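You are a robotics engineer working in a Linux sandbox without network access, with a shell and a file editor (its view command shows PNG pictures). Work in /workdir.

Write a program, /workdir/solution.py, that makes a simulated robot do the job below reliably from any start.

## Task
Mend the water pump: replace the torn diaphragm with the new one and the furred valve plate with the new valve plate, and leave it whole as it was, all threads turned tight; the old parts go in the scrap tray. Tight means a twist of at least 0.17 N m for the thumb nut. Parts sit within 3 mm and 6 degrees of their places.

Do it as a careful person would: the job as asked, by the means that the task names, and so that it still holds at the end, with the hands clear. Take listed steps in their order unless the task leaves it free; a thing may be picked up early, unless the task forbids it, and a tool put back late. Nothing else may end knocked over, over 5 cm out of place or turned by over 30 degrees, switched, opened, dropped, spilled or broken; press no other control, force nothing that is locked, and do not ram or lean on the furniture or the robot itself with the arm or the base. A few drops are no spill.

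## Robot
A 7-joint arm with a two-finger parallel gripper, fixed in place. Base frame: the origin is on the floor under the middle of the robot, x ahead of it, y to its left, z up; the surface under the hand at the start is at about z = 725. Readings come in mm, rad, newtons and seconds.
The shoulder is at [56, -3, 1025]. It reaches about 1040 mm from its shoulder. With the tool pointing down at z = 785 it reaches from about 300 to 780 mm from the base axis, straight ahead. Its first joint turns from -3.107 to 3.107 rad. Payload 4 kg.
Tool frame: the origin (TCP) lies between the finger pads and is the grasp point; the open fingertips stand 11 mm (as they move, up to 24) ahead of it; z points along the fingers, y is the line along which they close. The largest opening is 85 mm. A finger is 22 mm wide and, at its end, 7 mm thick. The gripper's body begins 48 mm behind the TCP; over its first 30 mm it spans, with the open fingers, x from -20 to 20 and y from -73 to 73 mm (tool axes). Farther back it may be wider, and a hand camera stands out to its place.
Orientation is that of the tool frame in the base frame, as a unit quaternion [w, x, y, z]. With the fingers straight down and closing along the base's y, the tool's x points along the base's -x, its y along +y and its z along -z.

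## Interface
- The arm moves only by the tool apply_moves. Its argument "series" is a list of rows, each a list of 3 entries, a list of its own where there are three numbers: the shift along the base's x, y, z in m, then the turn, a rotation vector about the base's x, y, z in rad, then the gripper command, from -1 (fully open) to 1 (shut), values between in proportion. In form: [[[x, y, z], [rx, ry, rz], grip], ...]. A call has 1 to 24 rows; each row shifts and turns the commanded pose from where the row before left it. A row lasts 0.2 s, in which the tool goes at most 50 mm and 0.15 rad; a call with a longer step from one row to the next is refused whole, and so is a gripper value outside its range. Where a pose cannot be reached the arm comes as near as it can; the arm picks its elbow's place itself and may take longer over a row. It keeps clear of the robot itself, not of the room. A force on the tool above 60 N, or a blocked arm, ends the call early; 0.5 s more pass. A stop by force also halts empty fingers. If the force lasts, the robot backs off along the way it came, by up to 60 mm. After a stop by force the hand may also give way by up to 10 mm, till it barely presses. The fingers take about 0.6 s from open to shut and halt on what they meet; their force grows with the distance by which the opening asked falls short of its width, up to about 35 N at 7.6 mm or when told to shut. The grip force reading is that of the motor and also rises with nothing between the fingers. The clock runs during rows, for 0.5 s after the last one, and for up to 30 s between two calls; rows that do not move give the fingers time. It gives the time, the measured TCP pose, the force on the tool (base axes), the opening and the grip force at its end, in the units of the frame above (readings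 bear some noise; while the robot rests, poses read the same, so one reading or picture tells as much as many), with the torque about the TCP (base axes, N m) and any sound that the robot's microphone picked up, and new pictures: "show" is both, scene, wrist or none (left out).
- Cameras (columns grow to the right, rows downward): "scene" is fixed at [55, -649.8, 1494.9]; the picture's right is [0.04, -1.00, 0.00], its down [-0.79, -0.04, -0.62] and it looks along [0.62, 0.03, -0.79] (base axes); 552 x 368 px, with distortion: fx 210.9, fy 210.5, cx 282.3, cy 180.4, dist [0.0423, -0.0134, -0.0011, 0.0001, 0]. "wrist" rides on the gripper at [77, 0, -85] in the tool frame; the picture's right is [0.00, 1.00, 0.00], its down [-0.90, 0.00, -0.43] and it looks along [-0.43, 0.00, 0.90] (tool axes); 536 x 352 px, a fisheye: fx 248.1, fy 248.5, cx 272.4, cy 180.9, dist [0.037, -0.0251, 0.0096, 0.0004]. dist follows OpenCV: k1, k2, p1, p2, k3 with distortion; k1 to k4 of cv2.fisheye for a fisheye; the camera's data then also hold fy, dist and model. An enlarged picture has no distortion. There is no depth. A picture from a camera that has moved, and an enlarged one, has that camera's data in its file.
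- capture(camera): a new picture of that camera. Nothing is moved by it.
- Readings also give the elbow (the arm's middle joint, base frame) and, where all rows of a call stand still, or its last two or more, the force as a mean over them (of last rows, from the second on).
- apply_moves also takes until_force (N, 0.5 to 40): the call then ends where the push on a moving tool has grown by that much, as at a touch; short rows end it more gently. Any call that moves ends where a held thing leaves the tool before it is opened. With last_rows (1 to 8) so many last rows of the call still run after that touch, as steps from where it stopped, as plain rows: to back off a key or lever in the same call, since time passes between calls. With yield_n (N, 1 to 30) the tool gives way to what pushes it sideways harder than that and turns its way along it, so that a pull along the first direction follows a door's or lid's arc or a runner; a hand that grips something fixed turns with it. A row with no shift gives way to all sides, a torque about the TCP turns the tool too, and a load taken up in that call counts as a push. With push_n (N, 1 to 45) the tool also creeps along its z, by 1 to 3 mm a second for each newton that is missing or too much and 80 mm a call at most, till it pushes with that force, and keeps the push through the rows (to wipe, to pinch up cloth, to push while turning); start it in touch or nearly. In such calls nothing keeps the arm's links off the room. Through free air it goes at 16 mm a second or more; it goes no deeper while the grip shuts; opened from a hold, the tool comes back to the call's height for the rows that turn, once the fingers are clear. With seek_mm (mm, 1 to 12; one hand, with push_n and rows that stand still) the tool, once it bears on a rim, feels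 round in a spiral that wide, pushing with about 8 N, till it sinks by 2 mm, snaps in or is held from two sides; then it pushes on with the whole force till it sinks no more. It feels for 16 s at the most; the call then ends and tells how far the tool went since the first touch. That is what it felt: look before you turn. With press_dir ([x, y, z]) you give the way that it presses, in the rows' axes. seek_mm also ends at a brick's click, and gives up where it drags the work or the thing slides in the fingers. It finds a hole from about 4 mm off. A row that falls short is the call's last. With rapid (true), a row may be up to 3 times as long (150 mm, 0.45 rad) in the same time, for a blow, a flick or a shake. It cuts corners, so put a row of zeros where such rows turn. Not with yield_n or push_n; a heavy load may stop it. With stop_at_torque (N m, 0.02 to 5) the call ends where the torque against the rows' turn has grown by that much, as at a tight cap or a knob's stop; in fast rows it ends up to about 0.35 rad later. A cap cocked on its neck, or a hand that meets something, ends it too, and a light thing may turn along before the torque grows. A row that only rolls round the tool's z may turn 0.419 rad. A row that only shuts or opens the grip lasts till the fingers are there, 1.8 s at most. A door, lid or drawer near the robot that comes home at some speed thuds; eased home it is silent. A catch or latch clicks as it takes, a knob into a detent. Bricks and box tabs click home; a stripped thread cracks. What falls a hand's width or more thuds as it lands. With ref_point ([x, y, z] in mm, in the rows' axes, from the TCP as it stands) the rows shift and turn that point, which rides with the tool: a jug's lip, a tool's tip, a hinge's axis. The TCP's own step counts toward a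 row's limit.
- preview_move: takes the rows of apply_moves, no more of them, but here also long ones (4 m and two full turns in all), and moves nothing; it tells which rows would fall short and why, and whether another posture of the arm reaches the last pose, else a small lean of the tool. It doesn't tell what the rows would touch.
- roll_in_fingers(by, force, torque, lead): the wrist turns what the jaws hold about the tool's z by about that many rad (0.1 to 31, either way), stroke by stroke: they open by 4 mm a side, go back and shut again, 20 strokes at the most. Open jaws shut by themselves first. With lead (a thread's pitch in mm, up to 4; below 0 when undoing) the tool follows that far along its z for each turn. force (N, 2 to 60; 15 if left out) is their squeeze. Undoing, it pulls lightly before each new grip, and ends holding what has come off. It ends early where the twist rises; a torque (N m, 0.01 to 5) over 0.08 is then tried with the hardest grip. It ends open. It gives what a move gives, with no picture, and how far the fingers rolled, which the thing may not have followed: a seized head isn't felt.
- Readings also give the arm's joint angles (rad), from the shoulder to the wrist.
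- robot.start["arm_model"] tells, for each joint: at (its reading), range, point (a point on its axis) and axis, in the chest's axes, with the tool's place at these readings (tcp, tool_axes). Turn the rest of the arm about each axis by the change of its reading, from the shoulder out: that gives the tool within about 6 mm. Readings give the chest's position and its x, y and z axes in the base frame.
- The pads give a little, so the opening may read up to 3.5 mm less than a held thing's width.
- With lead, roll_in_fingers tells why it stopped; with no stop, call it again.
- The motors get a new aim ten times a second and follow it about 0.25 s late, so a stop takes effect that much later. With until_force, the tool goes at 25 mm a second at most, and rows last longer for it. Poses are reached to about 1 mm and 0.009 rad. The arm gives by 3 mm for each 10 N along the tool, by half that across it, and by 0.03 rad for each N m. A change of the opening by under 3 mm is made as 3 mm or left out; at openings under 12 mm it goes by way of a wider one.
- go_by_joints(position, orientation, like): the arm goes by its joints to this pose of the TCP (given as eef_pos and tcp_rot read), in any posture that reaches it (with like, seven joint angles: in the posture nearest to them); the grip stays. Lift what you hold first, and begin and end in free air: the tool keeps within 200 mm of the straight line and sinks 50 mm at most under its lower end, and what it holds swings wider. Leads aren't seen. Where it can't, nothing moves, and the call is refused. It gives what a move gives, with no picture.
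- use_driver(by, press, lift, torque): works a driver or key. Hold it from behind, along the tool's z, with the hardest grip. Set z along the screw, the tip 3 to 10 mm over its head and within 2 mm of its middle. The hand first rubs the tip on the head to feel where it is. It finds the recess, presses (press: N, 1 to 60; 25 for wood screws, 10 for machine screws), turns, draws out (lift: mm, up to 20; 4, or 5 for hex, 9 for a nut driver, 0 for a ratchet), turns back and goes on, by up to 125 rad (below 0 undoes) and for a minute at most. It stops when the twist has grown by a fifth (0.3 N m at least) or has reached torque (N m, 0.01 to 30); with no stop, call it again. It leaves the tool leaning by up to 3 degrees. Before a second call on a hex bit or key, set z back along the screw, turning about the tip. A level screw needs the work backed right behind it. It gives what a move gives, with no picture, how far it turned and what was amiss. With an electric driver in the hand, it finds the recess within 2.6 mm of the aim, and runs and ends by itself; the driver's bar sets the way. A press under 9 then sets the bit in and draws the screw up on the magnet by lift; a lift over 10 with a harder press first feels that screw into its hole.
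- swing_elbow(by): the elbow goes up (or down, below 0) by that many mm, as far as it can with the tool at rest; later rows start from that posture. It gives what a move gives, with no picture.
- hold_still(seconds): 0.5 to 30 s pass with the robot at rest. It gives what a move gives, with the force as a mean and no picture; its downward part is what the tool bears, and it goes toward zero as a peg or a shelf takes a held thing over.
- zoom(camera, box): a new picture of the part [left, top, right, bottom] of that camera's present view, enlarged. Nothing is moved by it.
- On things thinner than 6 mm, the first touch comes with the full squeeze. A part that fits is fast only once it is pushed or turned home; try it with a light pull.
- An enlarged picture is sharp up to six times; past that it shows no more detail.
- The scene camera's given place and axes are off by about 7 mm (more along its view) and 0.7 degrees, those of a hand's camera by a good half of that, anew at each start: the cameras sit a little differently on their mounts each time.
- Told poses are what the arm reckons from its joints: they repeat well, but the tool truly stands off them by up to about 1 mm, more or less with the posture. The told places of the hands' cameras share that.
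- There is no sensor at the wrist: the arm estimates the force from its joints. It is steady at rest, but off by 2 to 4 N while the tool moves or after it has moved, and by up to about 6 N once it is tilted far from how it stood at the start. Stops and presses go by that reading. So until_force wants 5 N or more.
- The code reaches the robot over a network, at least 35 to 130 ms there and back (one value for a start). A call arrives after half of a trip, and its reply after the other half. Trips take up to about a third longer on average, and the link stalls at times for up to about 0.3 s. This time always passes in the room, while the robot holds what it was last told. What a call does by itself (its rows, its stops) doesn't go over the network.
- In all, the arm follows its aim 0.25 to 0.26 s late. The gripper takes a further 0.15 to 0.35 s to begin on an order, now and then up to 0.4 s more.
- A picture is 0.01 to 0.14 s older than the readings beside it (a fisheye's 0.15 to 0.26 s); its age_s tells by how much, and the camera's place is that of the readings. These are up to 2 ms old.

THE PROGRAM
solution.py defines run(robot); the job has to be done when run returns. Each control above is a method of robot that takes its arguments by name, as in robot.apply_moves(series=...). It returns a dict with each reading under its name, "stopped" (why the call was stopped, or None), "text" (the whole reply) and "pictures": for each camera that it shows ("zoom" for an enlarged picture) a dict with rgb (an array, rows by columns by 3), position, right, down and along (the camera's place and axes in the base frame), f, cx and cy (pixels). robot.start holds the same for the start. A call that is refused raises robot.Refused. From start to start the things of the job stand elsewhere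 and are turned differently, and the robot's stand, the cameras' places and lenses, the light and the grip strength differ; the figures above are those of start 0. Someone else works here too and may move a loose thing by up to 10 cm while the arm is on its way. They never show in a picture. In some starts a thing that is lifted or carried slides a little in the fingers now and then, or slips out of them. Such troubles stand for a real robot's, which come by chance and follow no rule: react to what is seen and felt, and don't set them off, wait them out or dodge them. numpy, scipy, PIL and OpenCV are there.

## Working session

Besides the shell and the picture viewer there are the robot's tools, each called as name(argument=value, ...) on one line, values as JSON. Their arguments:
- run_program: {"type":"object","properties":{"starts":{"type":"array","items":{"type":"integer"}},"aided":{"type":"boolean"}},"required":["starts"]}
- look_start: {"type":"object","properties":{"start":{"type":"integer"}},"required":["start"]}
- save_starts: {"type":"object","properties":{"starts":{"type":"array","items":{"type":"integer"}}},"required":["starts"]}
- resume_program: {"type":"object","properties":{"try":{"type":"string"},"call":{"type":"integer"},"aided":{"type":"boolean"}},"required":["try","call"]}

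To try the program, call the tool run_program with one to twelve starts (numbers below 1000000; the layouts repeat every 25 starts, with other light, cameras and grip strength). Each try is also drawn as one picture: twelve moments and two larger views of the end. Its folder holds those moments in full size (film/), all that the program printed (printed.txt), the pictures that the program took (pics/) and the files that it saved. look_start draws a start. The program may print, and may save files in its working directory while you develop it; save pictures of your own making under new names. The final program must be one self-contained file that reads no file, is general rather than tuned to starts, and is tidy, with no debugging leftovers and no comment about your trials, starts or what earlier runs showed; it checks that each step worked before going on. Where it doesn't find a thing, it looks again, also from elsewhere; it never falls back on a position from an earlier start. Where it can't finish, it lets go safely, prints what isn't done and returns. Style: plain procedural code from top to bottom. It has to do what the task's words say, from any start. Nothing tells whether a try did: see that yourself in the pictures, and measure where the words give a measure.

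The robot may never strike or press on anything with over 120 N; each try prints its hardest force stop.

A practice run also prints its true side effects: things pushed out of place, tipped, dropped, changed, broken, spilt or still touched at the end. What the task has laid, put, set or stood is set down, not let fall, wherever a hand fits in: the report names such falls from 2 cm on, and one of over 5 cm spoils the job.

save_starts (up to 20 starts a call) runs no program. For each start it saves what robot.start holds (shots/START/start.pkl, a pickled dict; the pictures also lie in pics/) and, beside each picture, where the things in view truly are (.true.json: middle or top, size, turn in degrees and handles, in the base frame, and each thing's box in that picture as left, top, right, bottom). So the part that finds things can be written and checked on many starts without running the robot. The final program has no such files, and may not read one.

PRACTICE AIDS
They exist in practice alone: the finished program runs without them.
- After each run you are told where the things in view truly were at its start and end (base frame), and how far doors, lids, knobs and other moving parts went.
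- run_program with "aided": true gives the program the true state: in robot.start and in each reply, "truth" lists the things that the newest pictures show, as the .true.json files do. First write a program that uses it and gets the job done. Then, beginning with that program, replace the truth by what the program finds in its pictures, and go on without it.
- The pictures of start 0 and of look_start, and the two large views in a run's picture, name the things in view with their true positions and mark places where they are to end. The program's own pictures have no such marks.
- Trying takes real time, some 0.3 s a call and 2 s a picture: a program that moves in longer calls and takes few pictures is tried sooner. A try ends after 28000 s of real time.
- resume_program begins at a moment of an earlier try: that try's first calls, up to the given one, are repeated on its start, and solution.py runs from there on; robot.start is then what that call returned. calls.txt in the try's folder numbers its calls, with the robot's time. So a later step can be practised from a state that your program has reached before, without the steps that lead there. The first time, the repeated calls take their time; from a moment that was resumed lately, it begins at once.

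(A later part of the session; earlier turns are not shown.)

```bash
cd /workdir && ls && ls dev runs | head -100 && wc -l src/*.py && cat src/a_shapes.py
```

```text
__pycache__
dev
pics
runs
shots
solution.py
src
start0
dev:
base.py
build.sh
cl.sh
e1.py
e2.py
e3.py
e4.py
e5.py
e6.py
e7.py
fix.pkl
harness.py
lg.sh
mont.py
mounts.pkl
off.py
t1.py
t2.py
t3.py
t4.py
t5.py
t6.py
v0.py
v1.py
x_short.py

runs:
002_start1
003_start0
004_start0
005_start0
005_start2
006_start0
006_start2
007_start0
007_start2
007_start3
007_start4
007_start5
008_start2
008_start25
008_start26
008_start28
008_start29
008_start31
008_start32
008_start33
008_start34
008_start35
008_start36
008_start5
009_start1
009_start2
010_start0
010_start28
010_start5
  283 src/a_shapes.py
  149 src/b_fit.py
  143 src/c_move.py
  306 src/d_see.py
  364 src/e_handle.py
  229 src/f_job.py
 1474 total
"""Mend the water pump: fit a new diaphragm and valve plate and close it again.

Lengths are in mm, angles in rad. A pose is a 4 x 4 matrix; a thing's frame
lies in the middle of its underside. Things are found by fitting the edges of
their shapes to pictures, and the same shapes keep the hand clear of them.
"""
from types import SimpleNamespace as Record

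import cv2
import numpy as np
from scipy.optimize import least_squares
from scipy.spatial.transform import Rotation

UP = np.array([0.0, 0.0, 1.0])
NONE = np.zeros(3)
TURN = 2 * np.pi
CORNERS = np.array([[1, 1], [-1, -1], [1, -1], [-1, 1]])  # crosswise order

SHOULDER = np.array([60.0, 0.0, 1024.7])
UPPER_ARM, FOREARM, WRIST_TO_TCP = 420.8, 314.4, 309.5
LONGEST_STRETCH = 722.0  # from the shoulder to the wrist
WRIST_STOP = 2.85  # how far the last joint is rolled either way
WIDEST = 85.0
ROUGH_TABLE = 725.0
CELL = 2.5  # of the table's map
FLANGE_TOP, PIN_TOP, STUD_TOP, STUD_OFFSET = 82.0, 100.0, 126.0, 30.0
BOSS_TOP, BLOCK_TOP, TRAY_FLOOR = 33.0, 50.0, 4.0
THREAD_LENGTH, THREAD_TURNS = 6.0, 6.0
TIGHT = 0.21  # N m: what the task asks, and some for the noise of the reading

arm = Record()
room = Record()


class Stuck(Exception):
    """A step could not be done."""


class Slipped(Exception):
    """The held thing has left the fingers."""


# ---------------------------------------------------------------- geometry

def pose(place=NONE, turn=NONE):
    matrix = np.eye(4)
    matrix[:3, :3] = Rotation.from_rotvec(turn).as_matrix()
    matrix[:3, 3] = place
    return matrix


def shifted(frame, by, turn=NONE):
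    """The pose shifted along the base's axes and turned about its own origin."""
    result = frame.copy()
    result[..., :3, :3] = Rotation.from_rotvec(turn).as_matrix() @ frame[..., :3, :3]
    result[..., :3, 3] += by
    return result


def apply(frame, points):
    return points @ frame[:3, :3].T + frame[:3, 3]


def length(vectors):
    return np.linalg.norm(vectors, axis=-1)


def unit(vectors):
    return vectors / (length(vectors)[..., None] + 1e-12)


def wrapped(angle, period=TURN):
    return (angle + period / 2) % period - period / 2


def level(angle):
    return np.array([np.cos(angle), np.sin(angle), 0.0])


def bearing(vector):
    return np.arctan2(vector[1], vector[0])


def turn_between(first, second):
    return Rotation.from_matrix(second[:3, :3] @ first[:3, :3].T).as_rotvec()


def downward(heading, lean=0.0, place=NONE):
    """A hand with its camera toward `heading`, and its fingers leaning that way."""
    return pose(place, UP * heading) @ np.diag([1, -1, -1, 1]) @ pose(turn=[0, lean, 0])


def tilt(frame):
    return np.arccos(np.clip(frame[..., 2, 2], -1, 1))


def grid(centre, reach, step):
    """Points of a level square; rows run along y and columns along x."""
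    line = step * np.arange(-round(reach / step), round(reach / step) + 1)
    x, y = np.meshgrid(line, line)
    return np.stack([x, y, 0 * x], -1) + centre


# ------------------------------------------------------------------ shapes

def prism(half, span, at=(0, 0), corner=None, wall=np.inf, frame=np.eye(4), edged=True):
    """A rod, tube or round-cornered block that runs along z over `span`."""
    half = np.array([*np.broadcast_to(half, 2), (span[1] - span[0]) / 2], float)
    return Record(frame=frame @ pose([*at, sum(span) / 2]), half=half, wall=wall,
                  corner=half[0] if corner is None else corner, edged=edged)


def disc_shape(height):
    spots = [prism(9.5, (height, height), 17.6 * level(TURN * (k / 3 + 1 / 4))[:2])
             for k in range(3)]
    return [prism(29, (0, height), wall=23.5)] + spots


MOTOR_SHAPE = (
    [prism((75, 55), (0, 6.3), corner=0.5), prism(36, (6, 66)),
     prism(39.8, (66, FLANGE_TOP), corner=8),
     prism(5, (FLANGE_TOP, 97.5)), prism(3, (PIN_TOP, PIN_TOP))]
    + [prism(4.9, (7, 7), corner * (60.5, 40.5)) for corner in CORNERS]
    + [prism(2.9, (FLANGE_TOP, 125), corner * STUD_OFFSET) for corner in CORNERS]
    + [prism(2, (STUD_TOP, STUD_TOP), corner * STUD_OFFSET) for corner in CORNERS])
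HEAD_SHAPE = (
    [prism(32.7, (0, 29.5)), prism((16.8, 14), (29.5, 49.2), corner=2.8),
     prism(8.5, (-51.5, 51.5), wall=4, frame=pose([0, 0, 15], [0, TURN / 4, 0]))]
    + [prism(9, (0, BOSS_TOP), corner * STUD_OFFSET, wall=5.6) for corner in CORNERS])
NUT_SHAPE = [prism(11.9, (15, 25), wall=8.5), prism(8, (0, 15), wall=4.6)]
TRAY_SHAPE = [prism((52.5, 90), (27.5, 27.5), corner=10, wall=3),
              prism((52.5, 90), (0, 28), corner=10, wall=3, edged=False),
              prism((50, 87.5), (0, 12), corner=8, wall=3, edged=False),
              prism((50, 87.5), (0, TRAY_FLOOR), corner=8, edged=False)]


def fingertip(opening):
    """How far the fingertips stand ahead of the TCP."""
    return np.interp(opening, [0, 25, 34, 58, 72, WIDEST], [24, 23.7, 23, 19.3, 15.7, 11])


def hand_shape(opening):
    tip, side = fingertip(opening), opening / 2
    shape = [prism((20, 45 + opening / 3), (-78, -48), corner=8),
             prism((38, 46), (-142, -78), corner=30), prism(46, (-310, -142)),
             prism((85, 22), (-120, -78), (10, 0), corner=2),
             prism((24, 50), (-175, -135), (54, 0), corner=15)]
    for sign in (1, -1):
        shape += [prism((11, 3.6), (tip - 38, tip), (0, sign * (side + 3.6)), corner=0.5),
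                  prism((14, 9), (tip - 46, tip - 35), (0, sign * (side + 9)), corner=2),
                  prism((20, 16), (-48, tip - 46), (0, sign * (side + 14)), corner=4)]
    return shape


def placed(shape, frame):
    return [Record(**{**vars(solid), "frame": frame @ solid.frame}) for solid in shape]


def rim(solid, spacing, inset=0.0):
    """Points round the solid's middle section, with their outward normals."""
    angles = np.arange(0.5, 129) * TURN / 128
    normals = np.stack([np.cos(angles), np.sin(angles), 0 * angles], -1)
    points = np.sign(normals) * (solid.half - solid.corner) + (solid.corner - inset) * normals
    run_up = np.concatenate([[0], np.cumsum(length(np.diff(points, axis=0)))])
    marks = np.linspace(0, run_up[-1], max(16, int(run_up[-1] / spacing)), endpoint=False)
    both = np.stack([np.interp(marks, run_up, column)
                     for column in np.hstack([points, normals]).T], -1)
    return both[:, :3], both[:, 3:]


def skin(solids):
    """Points all over the sides of the solids."""
    points = []
    for solid in solids:
        spacing = 4 + solid.half[:2].min() / 5
        ring = rim(solid, spacing)[0]
        for height in np.linspace(-1, 1, 2 + int(2 * solid.half[2] / spacing)):
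            points.append(apply(solid.frame, ring + UP * height * solid.half[2]))
    return np.concatenate(points)


def distance(solids, points, limit=30.0):
    """Signed distance from each point to the nearest solid, up to `limit`."""
    flat = points.reshape(-1, 3)
    squares = np.einsum("ij,ij->i", flat, flat)
    nearest = np.full(len(flat), float(limit))
    for solid in solids:
        middle = solid.frame[:3, 3]
        close = np.flatnonzero(squares - 2 * (flat @ middle) + middle @ middle
                               < (length(solid.half) + limit) ** 2)
        x, y, z = (np.abs((flat[close] - middle) @ solid.frame[:3, :3]) - solid.half).T
        side = beyond(x + solid.corner, y + solid.corner) - solid.corner
        side = np.maximum(side, -side - solid.wall)
        nearest[close] = np.minimum(nearest[close], beyond(side, z))
    return nearest.reshape(points.shape[:-1])


def beyond(a, b):
    """Signed distance from a right-angled corner, given those from its faces."""
    return np.hypot(np.maximum(a, 0), np.maximum(b, 0)) + np.minimum(np.maximum(a, b), 0)


def edges(solids, eye, screens=()):
    """Points and directions along the edges of the solids that the eye sees."""
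    points, directions = [], []
    for solid in (solid for solid in solids if solid.edged):
        spacing = 1.2 + solid.half[:2].min() / 20
        local_eye = (eye - solid.frame[:3, 3]) @ solid.frame[:3, :3]
        height = solid.half[2]
        ring, normals = rim(solid, spacing)
        lines = [(ring + UP * z, np.cross(UP, normals)) for z in {height, -height}]
        facing = np.sum((local_eye - ring) * normals, -1) > 0
        rise = np.arange(1 - height, height, spacing)[:, None] * UP
        lines += [(point + rise, UP + 0 * rise) for point in ring[facing != np.roll(facing, 1)]]
        if np.isfinite(solid.wall):
            ring, normals = rim(solid, spacing, solid.wall)
            lines.append((ring + UP * np.sign(local_eye[2]) * height, np.cross(UP, normals)))
        points += [apply(solid.frame, line[0]) for line in lines]
        directions += [line[1] @ solid.frame[:3, :3].T for line in lines]
    points, directions = np.concatenate(points), np.concatenate(directions)
    for steps in np.split(np.linspace(1, 12, 32) ** 2, [6]):
        rays = points[:, None] + unit(eye - points)[:, None] * steps[:, None]
        free = distance([*solids, *screens], rays, 0.0) > -0.2
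        seen = np.all(free | (steps > length(eye - points)[:, None] - 30), axis=1)
        points, directions = points[seen], directions[seen]
    return points, directions


# ------------------------------------------------------------------ things

def new_thing(name, shape, colour, patch, period, width=0.0, waist=0.0, **more):
    """A thing not yet found.

    colour: its tint against the table's, and the spread; patch: how wide that shows.
    period: the turn after which it looks the same. width, waist: where it is gripped.
    """
    points = skin(shape)
    middle = UP * points[:, 2].max() / 2
    thing = Record(name=name, shape=shape, colour=colour, patch=patch, period=period,
                   width=width, waist=waist, skin=points, middle=middle,
                   radius=length(points - middle).max(), sides=np.arange(24) * TURN / 24,
                   lying=TURN / 4, sure=0.5, pose=None, mounted=False, askew=False)
    vars(thing).update(more)
    room.things.append(thing)
    return thing


def new_disc(name, height, colour):
    return new_thing(name, disc_shape(height), colour, 50, TURN / 3, 58, height / 2)


def centre(thing):
    return apply(thing.pose, thing.middle)


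def others(*but):
    return [thing for thing in room.things
            if thing.pose is not None and not any(thing is left_out for left_out in but)]


def solids_of(things):
    return [solid for thing in things for solid in placed(thing.shape, thing.pose)]


def obstacles(*but):
    return room.furniture + solids_of(others(arm.held, *but))


def riders(thing):
    """The thing and all that moves with it."""
    return [thing] + [part for part in others() if part.mounted and thing is room.pump]


def put(thing, frame):
    change = frame @ np.linalg.inv(thing.pose)
    for part in riders(thing):
        part.pose = change @ part.pose


def whole_shape(thing):
    return placed(solids_of(riders(thing)), np.linalg.inv(thing.pose))
```

```bash
cd /workdir && cat src/b_fit.py src/c_move.py
```

```text
# -------------------------------------------------- fitting shapes to pictures

NO_FIT = Record(share=0.0, merit=0.0)


def view_of(picture, mount=np.eye(4)):
    told = pose(picture["position"])
    axes = np.stack([picture["right"], picture["down"], picture["along"]], -1)
    told[:3, :3] = Rotation.from_matrix(axes).as_matrix()
    shade = cv2.GaussianBlur(np.log(picture["rgb"].astype(np.float32) + 30), (0, 0), 1.2)
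    slope = [cv2.Sobel(shade, -1, 1, 0), cv2.Sobel(shade, -1, 0, 1)]
    grain = 0.02 + 3 * np.median(np.sqrt((slope[0] ** 2 + slope[1] ** 2).sum(-1)))
    return Record(picture=picture, told=told, frame=told @ mount, screens=[],
                  slope=[part / grain for part in slope])


def project(picture, camera, points):
    """Pixels of the points, by the lens of `picture` at the pose `camera`."""
    x, y, z = np.moveaxis((points - camera[:3, 3]) @ camera[:3, :3], -1, 0)
    x, y = x / np.maximum(z, 1), y / np.maximum(z, 1)
    if picture.get("model") == "fisheye":
        radius = np.hypot(x, y) + 1e-9
        angle = np.arctan(radius)
        scale = angle * np.polyval([*picture["dist"][::-1], 1], angle ** 2) / radius
        x, y = x * scale, y * scale
    elif "dist" in picture:
        scale = np.polyval([*picture["dist"][1::-1], 1], np.minimum(x * x + y * y, 4))
        x, y = x * scale, y * scale
    return np.stack([picture["cx"] + picture["f"] * x,
                     picture["cy"] + picture.get("fy", picture["f"]) * y], -1)


def sample(image, pixels):
    return cv2.remap(image, pixels.astype(np.float32), None, cv2.INTER_LINEAR)


def within(picture, pixels, margin):
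    size = np.array(picture["rgb"].shape[1::-1])
    return np.all((pixels >= margin) & (pixels <= size - 1 - margin), axis=-1)


def pixels_per_mm(view, point):
    return view.picture["f"] / max(20, (point - view.frame[:3, 3]) @ view.frame[:3, 2])


def outline(view, shape, frame, screens):
    """The shape's edge points in this view, their pixels and their normals there."""
    points, directions = edges(placed(shape, frame), view.frame[:3, 3], [*view.screens, *screens])
    pixels = project(view.picture, view.frame, points)
    normals = unit(project(view.picture, view.frame, points + directions) - pixels)[:, ::-1]
    keep = within(view.picture, pixels, 3)
    return points[keep], pixels[keep], normals[keep] * (1, -1)


def rough_poses(view, shape, guesses, reach, screens, count):
    """Slide each guess about by up to `reach`; give the poses that lie best on edges."""
    step = max(1.0, reach / 12)
    across, down = view.slope
    field = np.stack([(across ** 2 - down ** 2).sum(-1), 2 * (across * down).sum(-1)], -1)
    field /= (across ** 2 + down ** 2).sum(-1)[..., None] + 1
    field = cv2.GaussianBlur(field, (0, 0), 0.6 * step * pixels_per_mm(view, guesses[0][:3, 3]))
    shifts = grid(NONE, reach, step).reshape(-1, 3)
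    found = []
    for guess in guesses:
        points, _, normals = outline(view, shape, guess, screens)
        if len(points) < 20:
            continue
        x, y = normals.T
        seen = sample(field, project(view.picture, view.frame, points + shifts[:, None]))
        scores = (seen[..., 0] @ (x * x - y * y) + seen[..., 1] @ (2 * x * y)) / (len(points) + 30)
        found.append((scores.max(), shifted(guess, shifts[scores.argmax()])))
    return [frame for _, frame in sorted(found, key=lambda item: -item[0])[:count]]


def nearest_edges(view, shape, frame, width, screens):
    """Pair the shape's edge points with the picture's edges up to `width` mm away."""
    points, pixels, normals = outline(view, shape, frame, screens)
    if len(points) == 0:
        return None
    scale = pixels_per_mm(view, points.mean(0))
    offsets = np.linspace(-1, 1, 41) * max(3.0, width * scale)
    line = pixels[:, None] + normals[:, None] * offsets[:, None]
    across, down = (sample(part, line) for part in view.slope)
    x, y = normals.T[..., None, None]
    strength = length(across * x + down * y) - 0.7 * length(across * y - down * x)
    peaks = np.zeros(strength.shape, bool)
    peaks[:, 1:-1] = strength[:, 1:-1] >= np.maximum(strength[:, 2:], strength[:, :-2])
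    strength = np.maximum(strength, 0) * peaks
    best = (np.sqrt(strength) * (1 - 0.5 * (offsets / offsets[-1]) ** 2)).argmax(1)
    each = np.arange(len(points))
    return Record(view=view, points=apply(np.linalg.inv(frame), points), pixels=line[each, best],
                  normals=normals / scale, near=max(0.45, 1.2 / scale),
                  weights=1 - 1 / (1 + strength[each, best] ** 2))


def misfit(pair, frame, camera):
    """How far, in mm, each edge point lies from its edge in the picture."""
    pixels = project(pair.view.picture, camera, apply(frame, pair.points))
    return np.sum((pixels - pair.pixels) * pair.normals, -1)


def fine_pose(views, shape, guess, play, screens=(), camera_play=(0,) * 6, widths=(2.5, 1.4, 0.8)):
    """Fit the pose, and if asked the camera's mount, to the edges in the views.

    A play tells how far each shift and turn is likely to be off. The result's share
    is how much of the shape's edges was found; its merit also counts their length.
    """
    plays = np.array([*play, *camera_play], float)
    free = np.flatnonzero(plays)

    def poses(values):
        change = np.zeros(12)
        change[free] = values * plays[free]
        return shifted(guess, change[:3], change[3:6]), pose(change[6:9], change[9:])

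    def residuals(values):
        frame, mount = poses(values)
        off = np.concatenate([misfit(pair, frame, pair.camera @ mount) for pair in pairs])
        robust = np.sign(off) * np.sqrt(np.log1p((4 * off / width) ** 2))
        return np.concatenate([robust * weights * trust, values])

    values = np.zeros(len(free))
    frame, mount = poses(values)
    for width in widths:
        pairs = []
        for view in views:
            moved = Record(**{**vars(view), "frame": view.frame @ mount})
            pair = nearest_edges(moved, shape, frame, width, screens)
            if pair:
                pair.camera = view.frame
                pairs.append(pair)
        if not pairs:
            return NO_FIT
        weights = np.concatenate([pair.weights for pair in pairs])
        trust = np.sqrt(40 * len(pairs) / (weights @ weights + 40))
        values = least_squares(residuals, values, max_nfev=12).x
        frame, mount = poses(values)
    hits = np.concatenate([np.abs(misfit(pair, frame, pair.camera @ mount)) < pair.near
                           for pair in pairs])
    share = (hits @ weights) / (len(hits) + 10)
    return Record(share=share, merit=(share - 0.4) * len(hits), pose=frame, mount=mount)


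def best_fit(view, shape, guesses, reach, play, screens=(), count=3):
    fits = [fine_pose([view], shape, rough, play, screens)
            for rough in rough_poses(view, shape, guesses, reach, screens, count)]
    return max(fits, key=lambda fit: fit.share, default=NO_FIT)


# ------------------------------------------------------------------ moving

def read(reply):
    w, x, y, z = reply["tcp_rot"]
    arm.hand = pose(reply["eef_pos"], Rotation.from_quat([x, y, z, w]).as_rotvec())
    arm.opening = reply["grip_width"]
    arm.roll = reply["joint angles"][6]
    if arm.held:
        arm.held.pose = arm.hand @ arm.in_hand
    return reply


def follow(path, **stops):
    """Send the hand through the poses, a row for each; tell whether it wasn't stopped."""
    for first in range(0, len(path), 24):
        rows = []
        for target in path[first:first + 24]:
            rows.append([np.round((target - arm.aim)[:3, 3] / 1000, 8).tolist(),
                         np.round(turn_between(arm.aim, target), 8).tolist(),
                         float(1 - 2 * arm.asked / WIDEST)])
            arm.aim = target
        stopped = read(arm.robot.apply_moves(series=rows, **stops))["stopped"]
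        if stopped:
            arm.aim = arm.hand
        if arm.held and ("left the tool" in str(stopped) or arm.opening < arm.held.width - 7):
            arm.held = None
            raise Slipped
        if stopped:
            return False
    return True


def posture(hands):
    """The arm's stretch, and its wrist's bend and roll, at these poses of the hand."""
    x, y, z, place = (hands[..., :3, k] for k in range(4))
    wrist = place - WRIST_TO_TCP * z - SHOULDER
    stretch = length(wrist)
    cosine = (FOREARM ** 2 + stretch ** 2 - UPPER_ARM ** 2) / (2 * FOREARM * stretch)
    slope = (np.arcsin(wrist[..., 2] / stretch) - np.arccos(np.clip(cosine, -1, 1)))[..., None]
    forearm = unit(wrist * (1, 1, 0)) * np.cos(slope) + UP * np.sin(slope)
    along_x, along_y, along_z = (np.sum(forearm * axis, -1) for axis in (x, y, z))
    return stretch, np.arccos(np.clip(along_z, -1, 1)), np.arctan2(along_y, along_x)


def strain(hands):
    """How awkward these poses are for the arm; infinite where it can't take them."""
    stretch, bend, roll = posture(hands)
    possible = (stretch < LONGEST_STRETCH - 3) & (stretch > 290) & (bend < 1.95) & (bend > 0.15)
    cost = 0.06 * roll ** 2 + 0.004 * np.maximum(stretch - 700, 0)
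    return np.where(possible & (np.abs(roll) < 2.6), cost, np.inf)


def way(start, end, step=35.0):
    """Poses along the straight line, rolling the way round that the wrist allows."""
    axis = np.cross(start[:3, 2], end[:3, 2])
    swing = unit(axis) * np.arctan2(length(axis), start[:3, 2] @ end[:3, 2])
    twist = turn_between(shifted(start, NONE, swing), end) @ end[:3, 2]
    shift = (end - start)[:3, 3]

    def poses(angle):
        count = int(max(length(shift) / step, np.hypot(angle, length(swing)) / 0.14)) + 1
        return [shifted(start @ pose(turn=UP * angle * part), shift * part, swing * part)
                for part in np.linspace(0, 1, count + 1)]

    last_roll = np.unwrap([arm.roll, *posture(np.array(poses(twist)))[2]])[-1]
    return poses(twist + last_roll - wrapped(last_roll))[1:]


def glide(target, step=35.0, **stops):
    return follow(way(arm.aim, target, step), **stops)


def rise(by, step=35.0, **stops):
    return glide(shifted(arm.aim, UP * by), step, **stops)


def set_jaws(opening):
    arm.asked = opening
    follow([arm.aim])


def settle(target):
    """Go to a pose close by and nudge the hand till its fingertips truly are there."""
    glide(target, 12)
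    for _ in range(5):
        off = apply(target, UP * 25) - apply(arm.hand, UP * 25)
        turn = turn_between(arm.hand, target)
        if length(off * (1, 1, 0.5)) < 0.45 and length(turn) < 0.012:
            break
        glide(shifted(arm.aim, 0.7 * off, 0.5 * turn))
    if length((target - arm.hand)[:3, 3]) > 4:
        raise Stuck("the arm does not get to where it should")
    arm.aim = target


def gaps(hands, points, solids):
    """How near the points, riding on each of the hands, come to the solids."""
    hands = np.array(hands)
    riding = points @ np.swapaxes(hands[:, :3, :3], 1, 2) + hands[:, None, :3, 3]
    return distance(solids, riding, 20).min(1)


def raised(hand, height):
    """The hand at that height, drawn in as far as the arm's reach demands."""
    hand = shifted(hand, UP * max(0, height - hand[2, 3]))
    wrist = apply(hand, -UP * WRIST_TO_TCP) - SHOULDER
    excess = length(wrist[:2]) - np.sqrt(LONGEST_STRETCH ** 2 - wrist[2] ** 2)
    return shifted(hand, -max(0, excess) * unit(wrist * (1, 1, 0)))


def route(target, points, least):
    """The legs up, across and down to the target, as low as is well clear of all."""
    solids = obstacles()
    lowest = max(arm.aim[2, 3], target[2, 3], least)
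    for height in np.arange(lowest, max(lowest + 1, room.table + 340), 12):
        ups = [way(arm.aim, start, 10) + way(start, raised(start, height), 10)
               for start in (arm.aim, arm.aim @ pose(-UP * 45))]
        straight, backward = (gaps(up, points, solids).min() for up in ups)
        start = arm.aim @ pose(-UP * 45) if straight < min(3, backward - 1) else arm.aim
        stops = [arm.aim, start, raised(start, height), raised(target, height), target]
        if gaps([stops[2], *way(stops[2], stops[3], 10)], points, solids).min() > 12:
            break
    legs = [way(a, b) + [b] if np.abs(a - b).max() > 1e-6 else []
            for a, b in zip(stops, stops[1:])]
    return legs[0] + legs[1], legs[2] + legs[3]


def travel(target, opening=None):
    """Go to a pose anywhere; the jaws take up the opening on the way."""
    opening = arm.asked if opening is None else opening
    points = np.concatenate([skin(hand_shape(arm.opening)),
                             apply(arm.in_hand, arm.held.skin) if arm.held
                             else skin(hand_shape(opening))])
    for least in (0, room.table + 250, room.table + 320):
        up, onward = route(target, points, least)
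        if follow(up):
            arm.asked = opening
            if follow(onward + [target]) and length((target - arm.hand)[:3, 3]) < 7:
                return
        arm.aim = arm.hand
    raise Stuck("the arm's way is blocked")
```

```bash
cd /workdir && cat src/d_see.py
```

```text
# ----------------------------------------------------------------- looking

def wrist_view(picture):
    view = view_of(picture, arm.mount)
    view.hand = view.told @ np.linalg.inv(arm.camera)
    view.screens = placed(hand_shape(arm.opening), view.hand)
    return view


def wide_view(camera="wrist"):
    picture = arm.robot.capture(camera=camera)["pictures"][camera]
    return wrist_view(picture) if camera == "wrist" else view_of(picture)


def close_view(point, radius, camera="wrist"):
    """An enlarged picture of what lies within `radius` of the point."""
    lens = arm.robot.start["pictures"][camera]
    frame = arm.hand @ arm.camera @ arm.mount if camera == "wrist" else view_of(lens).frame
    ray = unit(point - frame[:3, 3])
    sides = unit(np.cross(ray, frame[:3, :2].T))
    pixels = project(lens, frame, point + radius * np.concatenate([sides, -sides]))
    size = np.array(lens["rgb"].shape[1::-1])
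    low = np.clip(pixels.min(0), 0, size - 24)
    high = np.clip(pixels.max(0), low + 24, size)
    box = [int(edge) for edge in (*low, *high)]
    picture = arm.robot.zoom(camera=camera, box=box)["pictures"]["zoom"]
    return wrist_view(picture) if camera == "wrist" else view_of(picture)


def look_from(eye, point):
    """Take the hand's camera to `eye`, facing the point; tell whether the arm can."""
    outward = bearing(eye - SHOULDER)
    hands = np.array([downward(outward + aside, lean) for aside in np.arange(-1.5, 1.6, 0.5)
                      for lean in np.arange(-0.2, 0.9, 0.1)])
    hands[:, :3, 3] = eye - hands[:, :3, :3] @ arm.camera[:3, 3]
    past_fingers = unit(arm.camera[:3, 2] + UP)
    costs = strain(hands) + 8 * (1 - hands[:, :3, :3] @ past_fingers @ unit(point - eye))
    costs[gaps(hands, skin(hand_shape(WIDEST)), obstacles()) < 15] = np.inf
    if costs.min() > 2:
        return False
    travel(hands[costs.argmin()], WIDEST)
    return True


def tints(view, points):
    """Redness, yellowness and brightness at the points, against those of the table."""
    pixels = project(view.picture, view.frame, points)
    colours = cv2.blur(sample(view.picture["rgb"], pixels).astype(np.float32), (3, 3))
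    red, green, blue = np.moveaxis(np.log(colours + 8), -1, 0)
    result = np.stack([red - green, green - blue, green], -1) - room.tint
    seen = within(view.picture, pixels, 2) & (colours.max(-1) > 40)
    return np.where(seen[..., None], result, np.nan)


def sightings(view, thing, points, likelihood):
    """The places among the points that show the thing's colour, likeliest first."""
    match = length(tints(view, points)[..., :2] - thing.colour[:2]) < thing.colour[2]
    share = cv2.GaussianBlur(np.float32(match & (likelihood > 0)), (0, 0), thing.patch / 3 / CELL)
    scores = (share > 0.12) * (np.minimum(share, 0.25) + 0.25 * share) * likelihood
    found = []
    while scores.max() > 0 and len(found) < 9:
        found.append(points[np.unravel_index(scores.argmax(), scores.shape)])
        scores[length(points - found[-1]) < 0.8 * thing.patch + 8] = 0
    return found


def spins(thing, coarseness=4.0):
    """Turns about the thing's own axis, `coarseness` mm apart at its rim."""
    return [pose(turn=UP * angle)
            for angle in np.arange(0, thing.period + 1e-6, coarseness / thing.radius)]


def play_of(thing):
    return (4, 4, 4, 0.15, 0.15, 0.15) if thing.askew else (4, 4, 0.4, 0.003, 0.003, 0.1)


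def refresh(thing, view=None, reach=12):
    """Fit the thing anew near where it was; tell whether it is there."""
    view = view or close_view(centre(thing), 0.9 * thing.radius + reach + 3)
    guesses = [thing.pose @ pose(turn=UP * aside / thing.radius) for aside in (0, -5, 5)]
    fit = best_fit(view, whole_shape(thing), guesses, reach, play_of(thing),
                   solids_of(others(*riders(thing))), 2)
    if fit.share > thing.sure:
        put(thing, fit.pose)
    return fit.share > thing.sure


def resting(thing, turn, height, eye, point):
    """The thing, so turned, resting at that height with its middle on the line of sight."""
    around = apply(turn, thing.skin - thing.middle)
    along = (height - around[:, 2].min() - eye[2]) / (point - eye)[2]
    return pose(eye + along * (point - eye)) @ turn @ pose(-thing.middle)


def fits_at(thing, point, anyhow):
    """Fits of the thing along the line of sight to the point: upright, or lying anyhow."""
    view = close_view(point, (1.5 if anyhow else 1.1) * thing.radius + 25)
    eye = view.frame[:3, 3]
    ray = np.linspace(eye, point, 200)
    heights = [room.table]
    stances = [spins(thing)]
    if anyhow:
        for hit in ray[distance(obstacles(), ray) < 0][:1]:
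            heights += [hit[2], hit[2] + 25] if hit[2] > room.table + 30 else []
        for slopes in ([np.pi], [thing.lying], [0.35, 0.75, np.pi - 0.35, np.pi - 0.75]):
            stances.append([pose(turn=UP * heading) @ pose(turn=[slope, 0, 0]) @ spin
                            for slope in slopes for spin in spins(thing, 14)
                            for heading in np.arange(0, TURN, 0.22 / (np.sin(slope) + 0.02))])
    nearby = solids_of(other for other in others()
                       if length(ray - centre(other)).min() < other.radius + thing.radius)
    play = (5, 5, 6, 0.2, 0.2, 0.2) if anyhow else (5, 5, 0.5, 0.005, 0.005, 0.1)
    return [best_fit(view, thing.shape, [resting(thing, turn, height, eye, point) for turn in turns],
                     min(24, 1.2 * thing.radius), play, nearby)
            for height in heights for turns in stances]


def plausible(thing, frame):
    """Whether the thing could rest there: not inside another, and not in the air."""
    place = apply(frame, thing.middle)
    twins = [other for other in others() if other.width == thing.width
             and length(centre(other) - place) < 7]
    return not twins and -7 < distance(obstacles(), apply(frame, thing.skin)).min() < 12


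def find(thing, near, fallen=False):
    """Search the table for a thing, from above `near` and then from all round."""
    was, thing.pose, thing.mounted = thing.pose, None, False
    near = np.array([near[0], near[1], room.table])
    likelihood = room.top * np.exp(-length(room.cells - near) / (1000 if was is None else 250))
    outward = bearing(near - SHOULDER)
    for aside, away in ((np.pi, 60), (-1.7, 190), (1.7, 190), (0, 90), (np.pi, 230)):
        if not look_from(near + away * level(outward + aside) + UP * 350, near):
            continue
        points = sightings(wide_view(), thing, room.cells + thing.middle, likelihood)
        for anyhow in ([True] if fallen else [False] if was is None else [False, True]):
            for point in points:
                fits = [fit for fit in fits_at(thing, point, anyhow)
                        if fit.share > thing.sure + 0.05 and plausible(thing, fit.pose)]
                if fits:
                    found = max(fits, key=lambda fit: fit.merit).pose
                    thing.pose, thing.askew = nearest_alike(thing, found, was), anyhow
                    return
    raise Stuck(f"the {thing.name} is nowhere to be seen")


def alike(thing):
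    """The turns about its own axis that leave the thing looking the same."""
    count = round(TURN / thing.period) if thing.period else 24
    return np.array([pose(turn=UP * TURN * k / count) for k in range(count)])


def nearest_alike(thing, frame, wanted):
    if wanted is None:
        return frame
    return min(frame @ alike(thing), key=lambda option: length(turn_between(option, wanted)))


# ------------------------------------------------------ getting to know the room

def set_table(height):
    room.table = height
    room.furniture = [prism(3000, (height - 200, height), edged=False)]


def spot_pump(camera):
    """Places where this camera may be seeing the pump, best first."""
    pump = room.pump
    view = wide_view(camera)
    points = grid(SHOULDER * (1, 1, 0) + UP * (room.table + FLANGE_TOP + BLOCK_TOP), 900, CELL)
    in_reach = np.abs(length((points - SHOULDER)[..., :2]) - 580) < 300
    fits = []
    for point in sightings(view, pump, points, in_reach):
        close = close_view(point - UP * 35, 105, camera)
        foot = pose(point - UP * (FLANGE_TOP + BLOCK_TOP))
        fits.append(best_fit(close, whole_shape(pump), [foot @ spin for spin in spins(pump, 9)],
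                             24, (10, 10, 10, 0.015, 0.015, 0.1)))
        if fits[-1].share > 0.5:
            break
    return sorted((fit for fit in fits if fit.share > 0.25), key=lambda fit: -fit.share)


def find_pump():
    """Find the pump with the hand's camera, first where the scene camera suggests."""
    outward = bearing(arm.hand[:3, 3] - SHOULDER)
    places = [fit.pose[:3, 3] for fit in spot_pump("scene")[:2]]
    places += [SHOULDER + 580 * level(outward + aside) for aside in (0, 0.7, -0.7, 1.4, -1.4)]
    for x, y, _ in places:
        place = np.array([x, y, room.table])
        if look_from(place - 90 * level(bearing(place - SHOULDER)) + UP * 420, place):
            for fit in spot_pump("wrist")[:1]:
                if fit.share > room.pump.sure:
                    put(room.pump, pose(fit.pose[:3, 3], UP * bearing(fit.pose[:3, 0])))
                    return
    raise Stuck("the pump is nowhere to be seen")


def feel_height():
    """Touch the top of the pump head, to learn how high the pump and the table are."""
    top = apply(room.pump.pose, UP * (FLANGE_TOP + BLOCK_TOP))
    travel(downward(bearing(top - SHOULDER), 0, top + UP * (fingertip(16) + 28)), 16)
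    touches = []
    for step in (2.5, 1.0, 1.0, 1.0):
        if rise(top[2] + fingertip(16) - 20 - arm.aim[2, 3], step, until_force=6):
            break
        touches.append(arm.hand[2, 3] - fingertip(16))
        rise(4)
        if len(touches) > 1 and abs(touches[-1] - touches[-2]) < 1:
            put(room.pump, shifted(room.pump.pose, UP * (touches[-1] - top[2])))
            set_table(room.pump.pose[2, 3])
            return
    raise Stuck("the top of the pump could not be felt")


def calibrate():
    """Look at the pump from all round, to learn how the camera sits on the hand."""
    pump, shape = room.pump, whole_shape(room.pump)
    top = apply(pump.pose, UP * STUD_TOP)
    views, seen = [], []
    for k, aside in enumerate((-2.5, -1.25, 0, 1.25, 2.5)):
        hand = downward(bearing(top - SHOULDER) + aside, 0, top + UP * (65, 80)[k % 2])
        travel(raised(hand @ pose([-25, (20, -25)[k % 2], 0]), 0), WIDEST)
        follow([arm.aim])
        view = close_view(top, 66)
        fit = best_fit(view, shape, [shifted(pump.pose, UP * up) for up in (-6, 0, 6)], 22,
                       (6, 6, 6, 0.02, 0.02, 0.04))
        if fit.share > pump.sure:
            views.append(view)
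            seen.append(np.linalg.inv(view.frame) @ fit.pose)
    if len(views) < 4:
        raise Stuck("the pump could not be measured")
    marks = np.array([[*corner * STUD_OFFSET, z] for corner in CORNERS for z in (60, 140)])

    def guess(values):
        return shifted(pump.pose, [*values[6:8], 0], UP * values[8]), pose(values[:3], values[3:6])

    def disagreement(values):
        frame, mount = guess(values)
        return np.concatenate([50 * values[3:6]] + [
            (apply(view.told @ mount @ sight, marks) - apply(frame, marks)).ravel()
            for view, sight in zip(views, seen)])

    frame, mount = guess(least_squares(disagreement, np.zeros(9), loss="soft_l1").x)
    for view in views:
        view.frame = view.told @ mount
    fit = fine_pose(views, shape, frame, (3, 3, 0, 0, 0, 0.03),
                    camera_play=(3, 3, 3, 0.01, 0.01, 0.01), widths=(1.5, 0.8))
    if fit.share < pump.sure:
        raise Stuck("the pictures of the pump do not agree")
    put(pump, fit.pose)
    arm.mount = mount @ fit.mount


def map_table():
    """Map where the table is bare, and note the leaflet that leans behind the work."""
    foot = room.pump.pose[:3, 3]
    outward = level(bearing(foot - SHOULDER))
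    room.cells = grid(foot, 550, CELL)
    from_pump = length(room.cells - foot)
    bare, paper = np.zeros((2, *from_pump.shape), bool)
    for eye, aim in ((-90, -140), (0, 100)):
        if look_from(foot + eye * outward + UP * 400, foot + aim * outward):
            seen = tints(wide_view(), room.cells)
            usual = np.nanmedian(seen[(from_pump > 110) & (from_pump < 190)], axis=0)
            room.tint = room.tint + usual
            seen -= usual
            bare |= (length(seen[..., :2]) < 0.11) & (seen[..., 2] > -0.8)
            paper |= (length(seen[..., :2] + (0.14, 0.19)) < 0.13) & (seen[..., 2] > 0.1)
    bare = largest_patch(cv2.medianBlur(np.uint8(bare), 5))
    if bare.sum() * CELL ** 2 < 250 ** 2:
        raise Stuck("no bare table is to be seen")
    room.space = CELL * cv2.distanceTransform(np.uint8(bare), cv2.DIST_L2, 5)
    room.top = hull(bare)
    paper = np.uint8(paper & (from_pump > 100) & ((room.cells - foot) @ outward > -50))
    paper = cv2.morphologyEx(paper, cv2.MORPH_CLOSE, np.ones((5, 5), np.uint8))
    leaflet = largest_patch(paper)
    if leaflet.sum() * CELL ** 2 > 120 ** 2:
        room.top &= ~hull(note_leaflet(leaflet, bearing(outward)))


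def largest_patch(mask):
    _, labels = cv2.connectedComponents(mask, connectivity=4)
    return labels == 1 + np.bincount(labels.ravel(), minlength=2)[1:].argmax()


def hull(mask):
    filled = np.zeros(mask.shape, np.uint8)
    return cv2.fillConvexPoly(filled, cv2.convexHull(cv2.findNonZero(np.uint8(mask))), 1) > 0


def note_leaflet(mask, outward):
    """Stand a leaning board on the straight near edge of the mask; give its cells."""
    points = room.cells[mask]
    lines = []
    for angle in outward + np.arange(-0.8, 0.8, 0.01):
        counts, bounds = np.histogram(points @ level(angle), np.arange(0, 1500, 2 * CELL))
        steps = counts[2:] - 3 * counts[:-2]
        lines.append((steps.max(), angle, bounds[steps.argmax() + 1]))
    _, angle, near = max(lines)
    behind, along = room.cells @ level(angle) - near, room.cells @ level(angle + TURN / 4)
    ends = np.percentile(along[mask & (behind > 0) & (behind < 25)], [0.5, 99.5])
    foot = near * level(angle) + ends.mean() * level(angle + TURN / 4) + UP * room.table
    room.furniture.append(prism((20, np.ptp(ends) / 2 + 10), (0, 300), (20, 0), corner=0.5,
                                frame=pose(foot, UP * angle) @ pose(turn=[0, 0.44, 0])))
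    return mask & (behind > 0)
```

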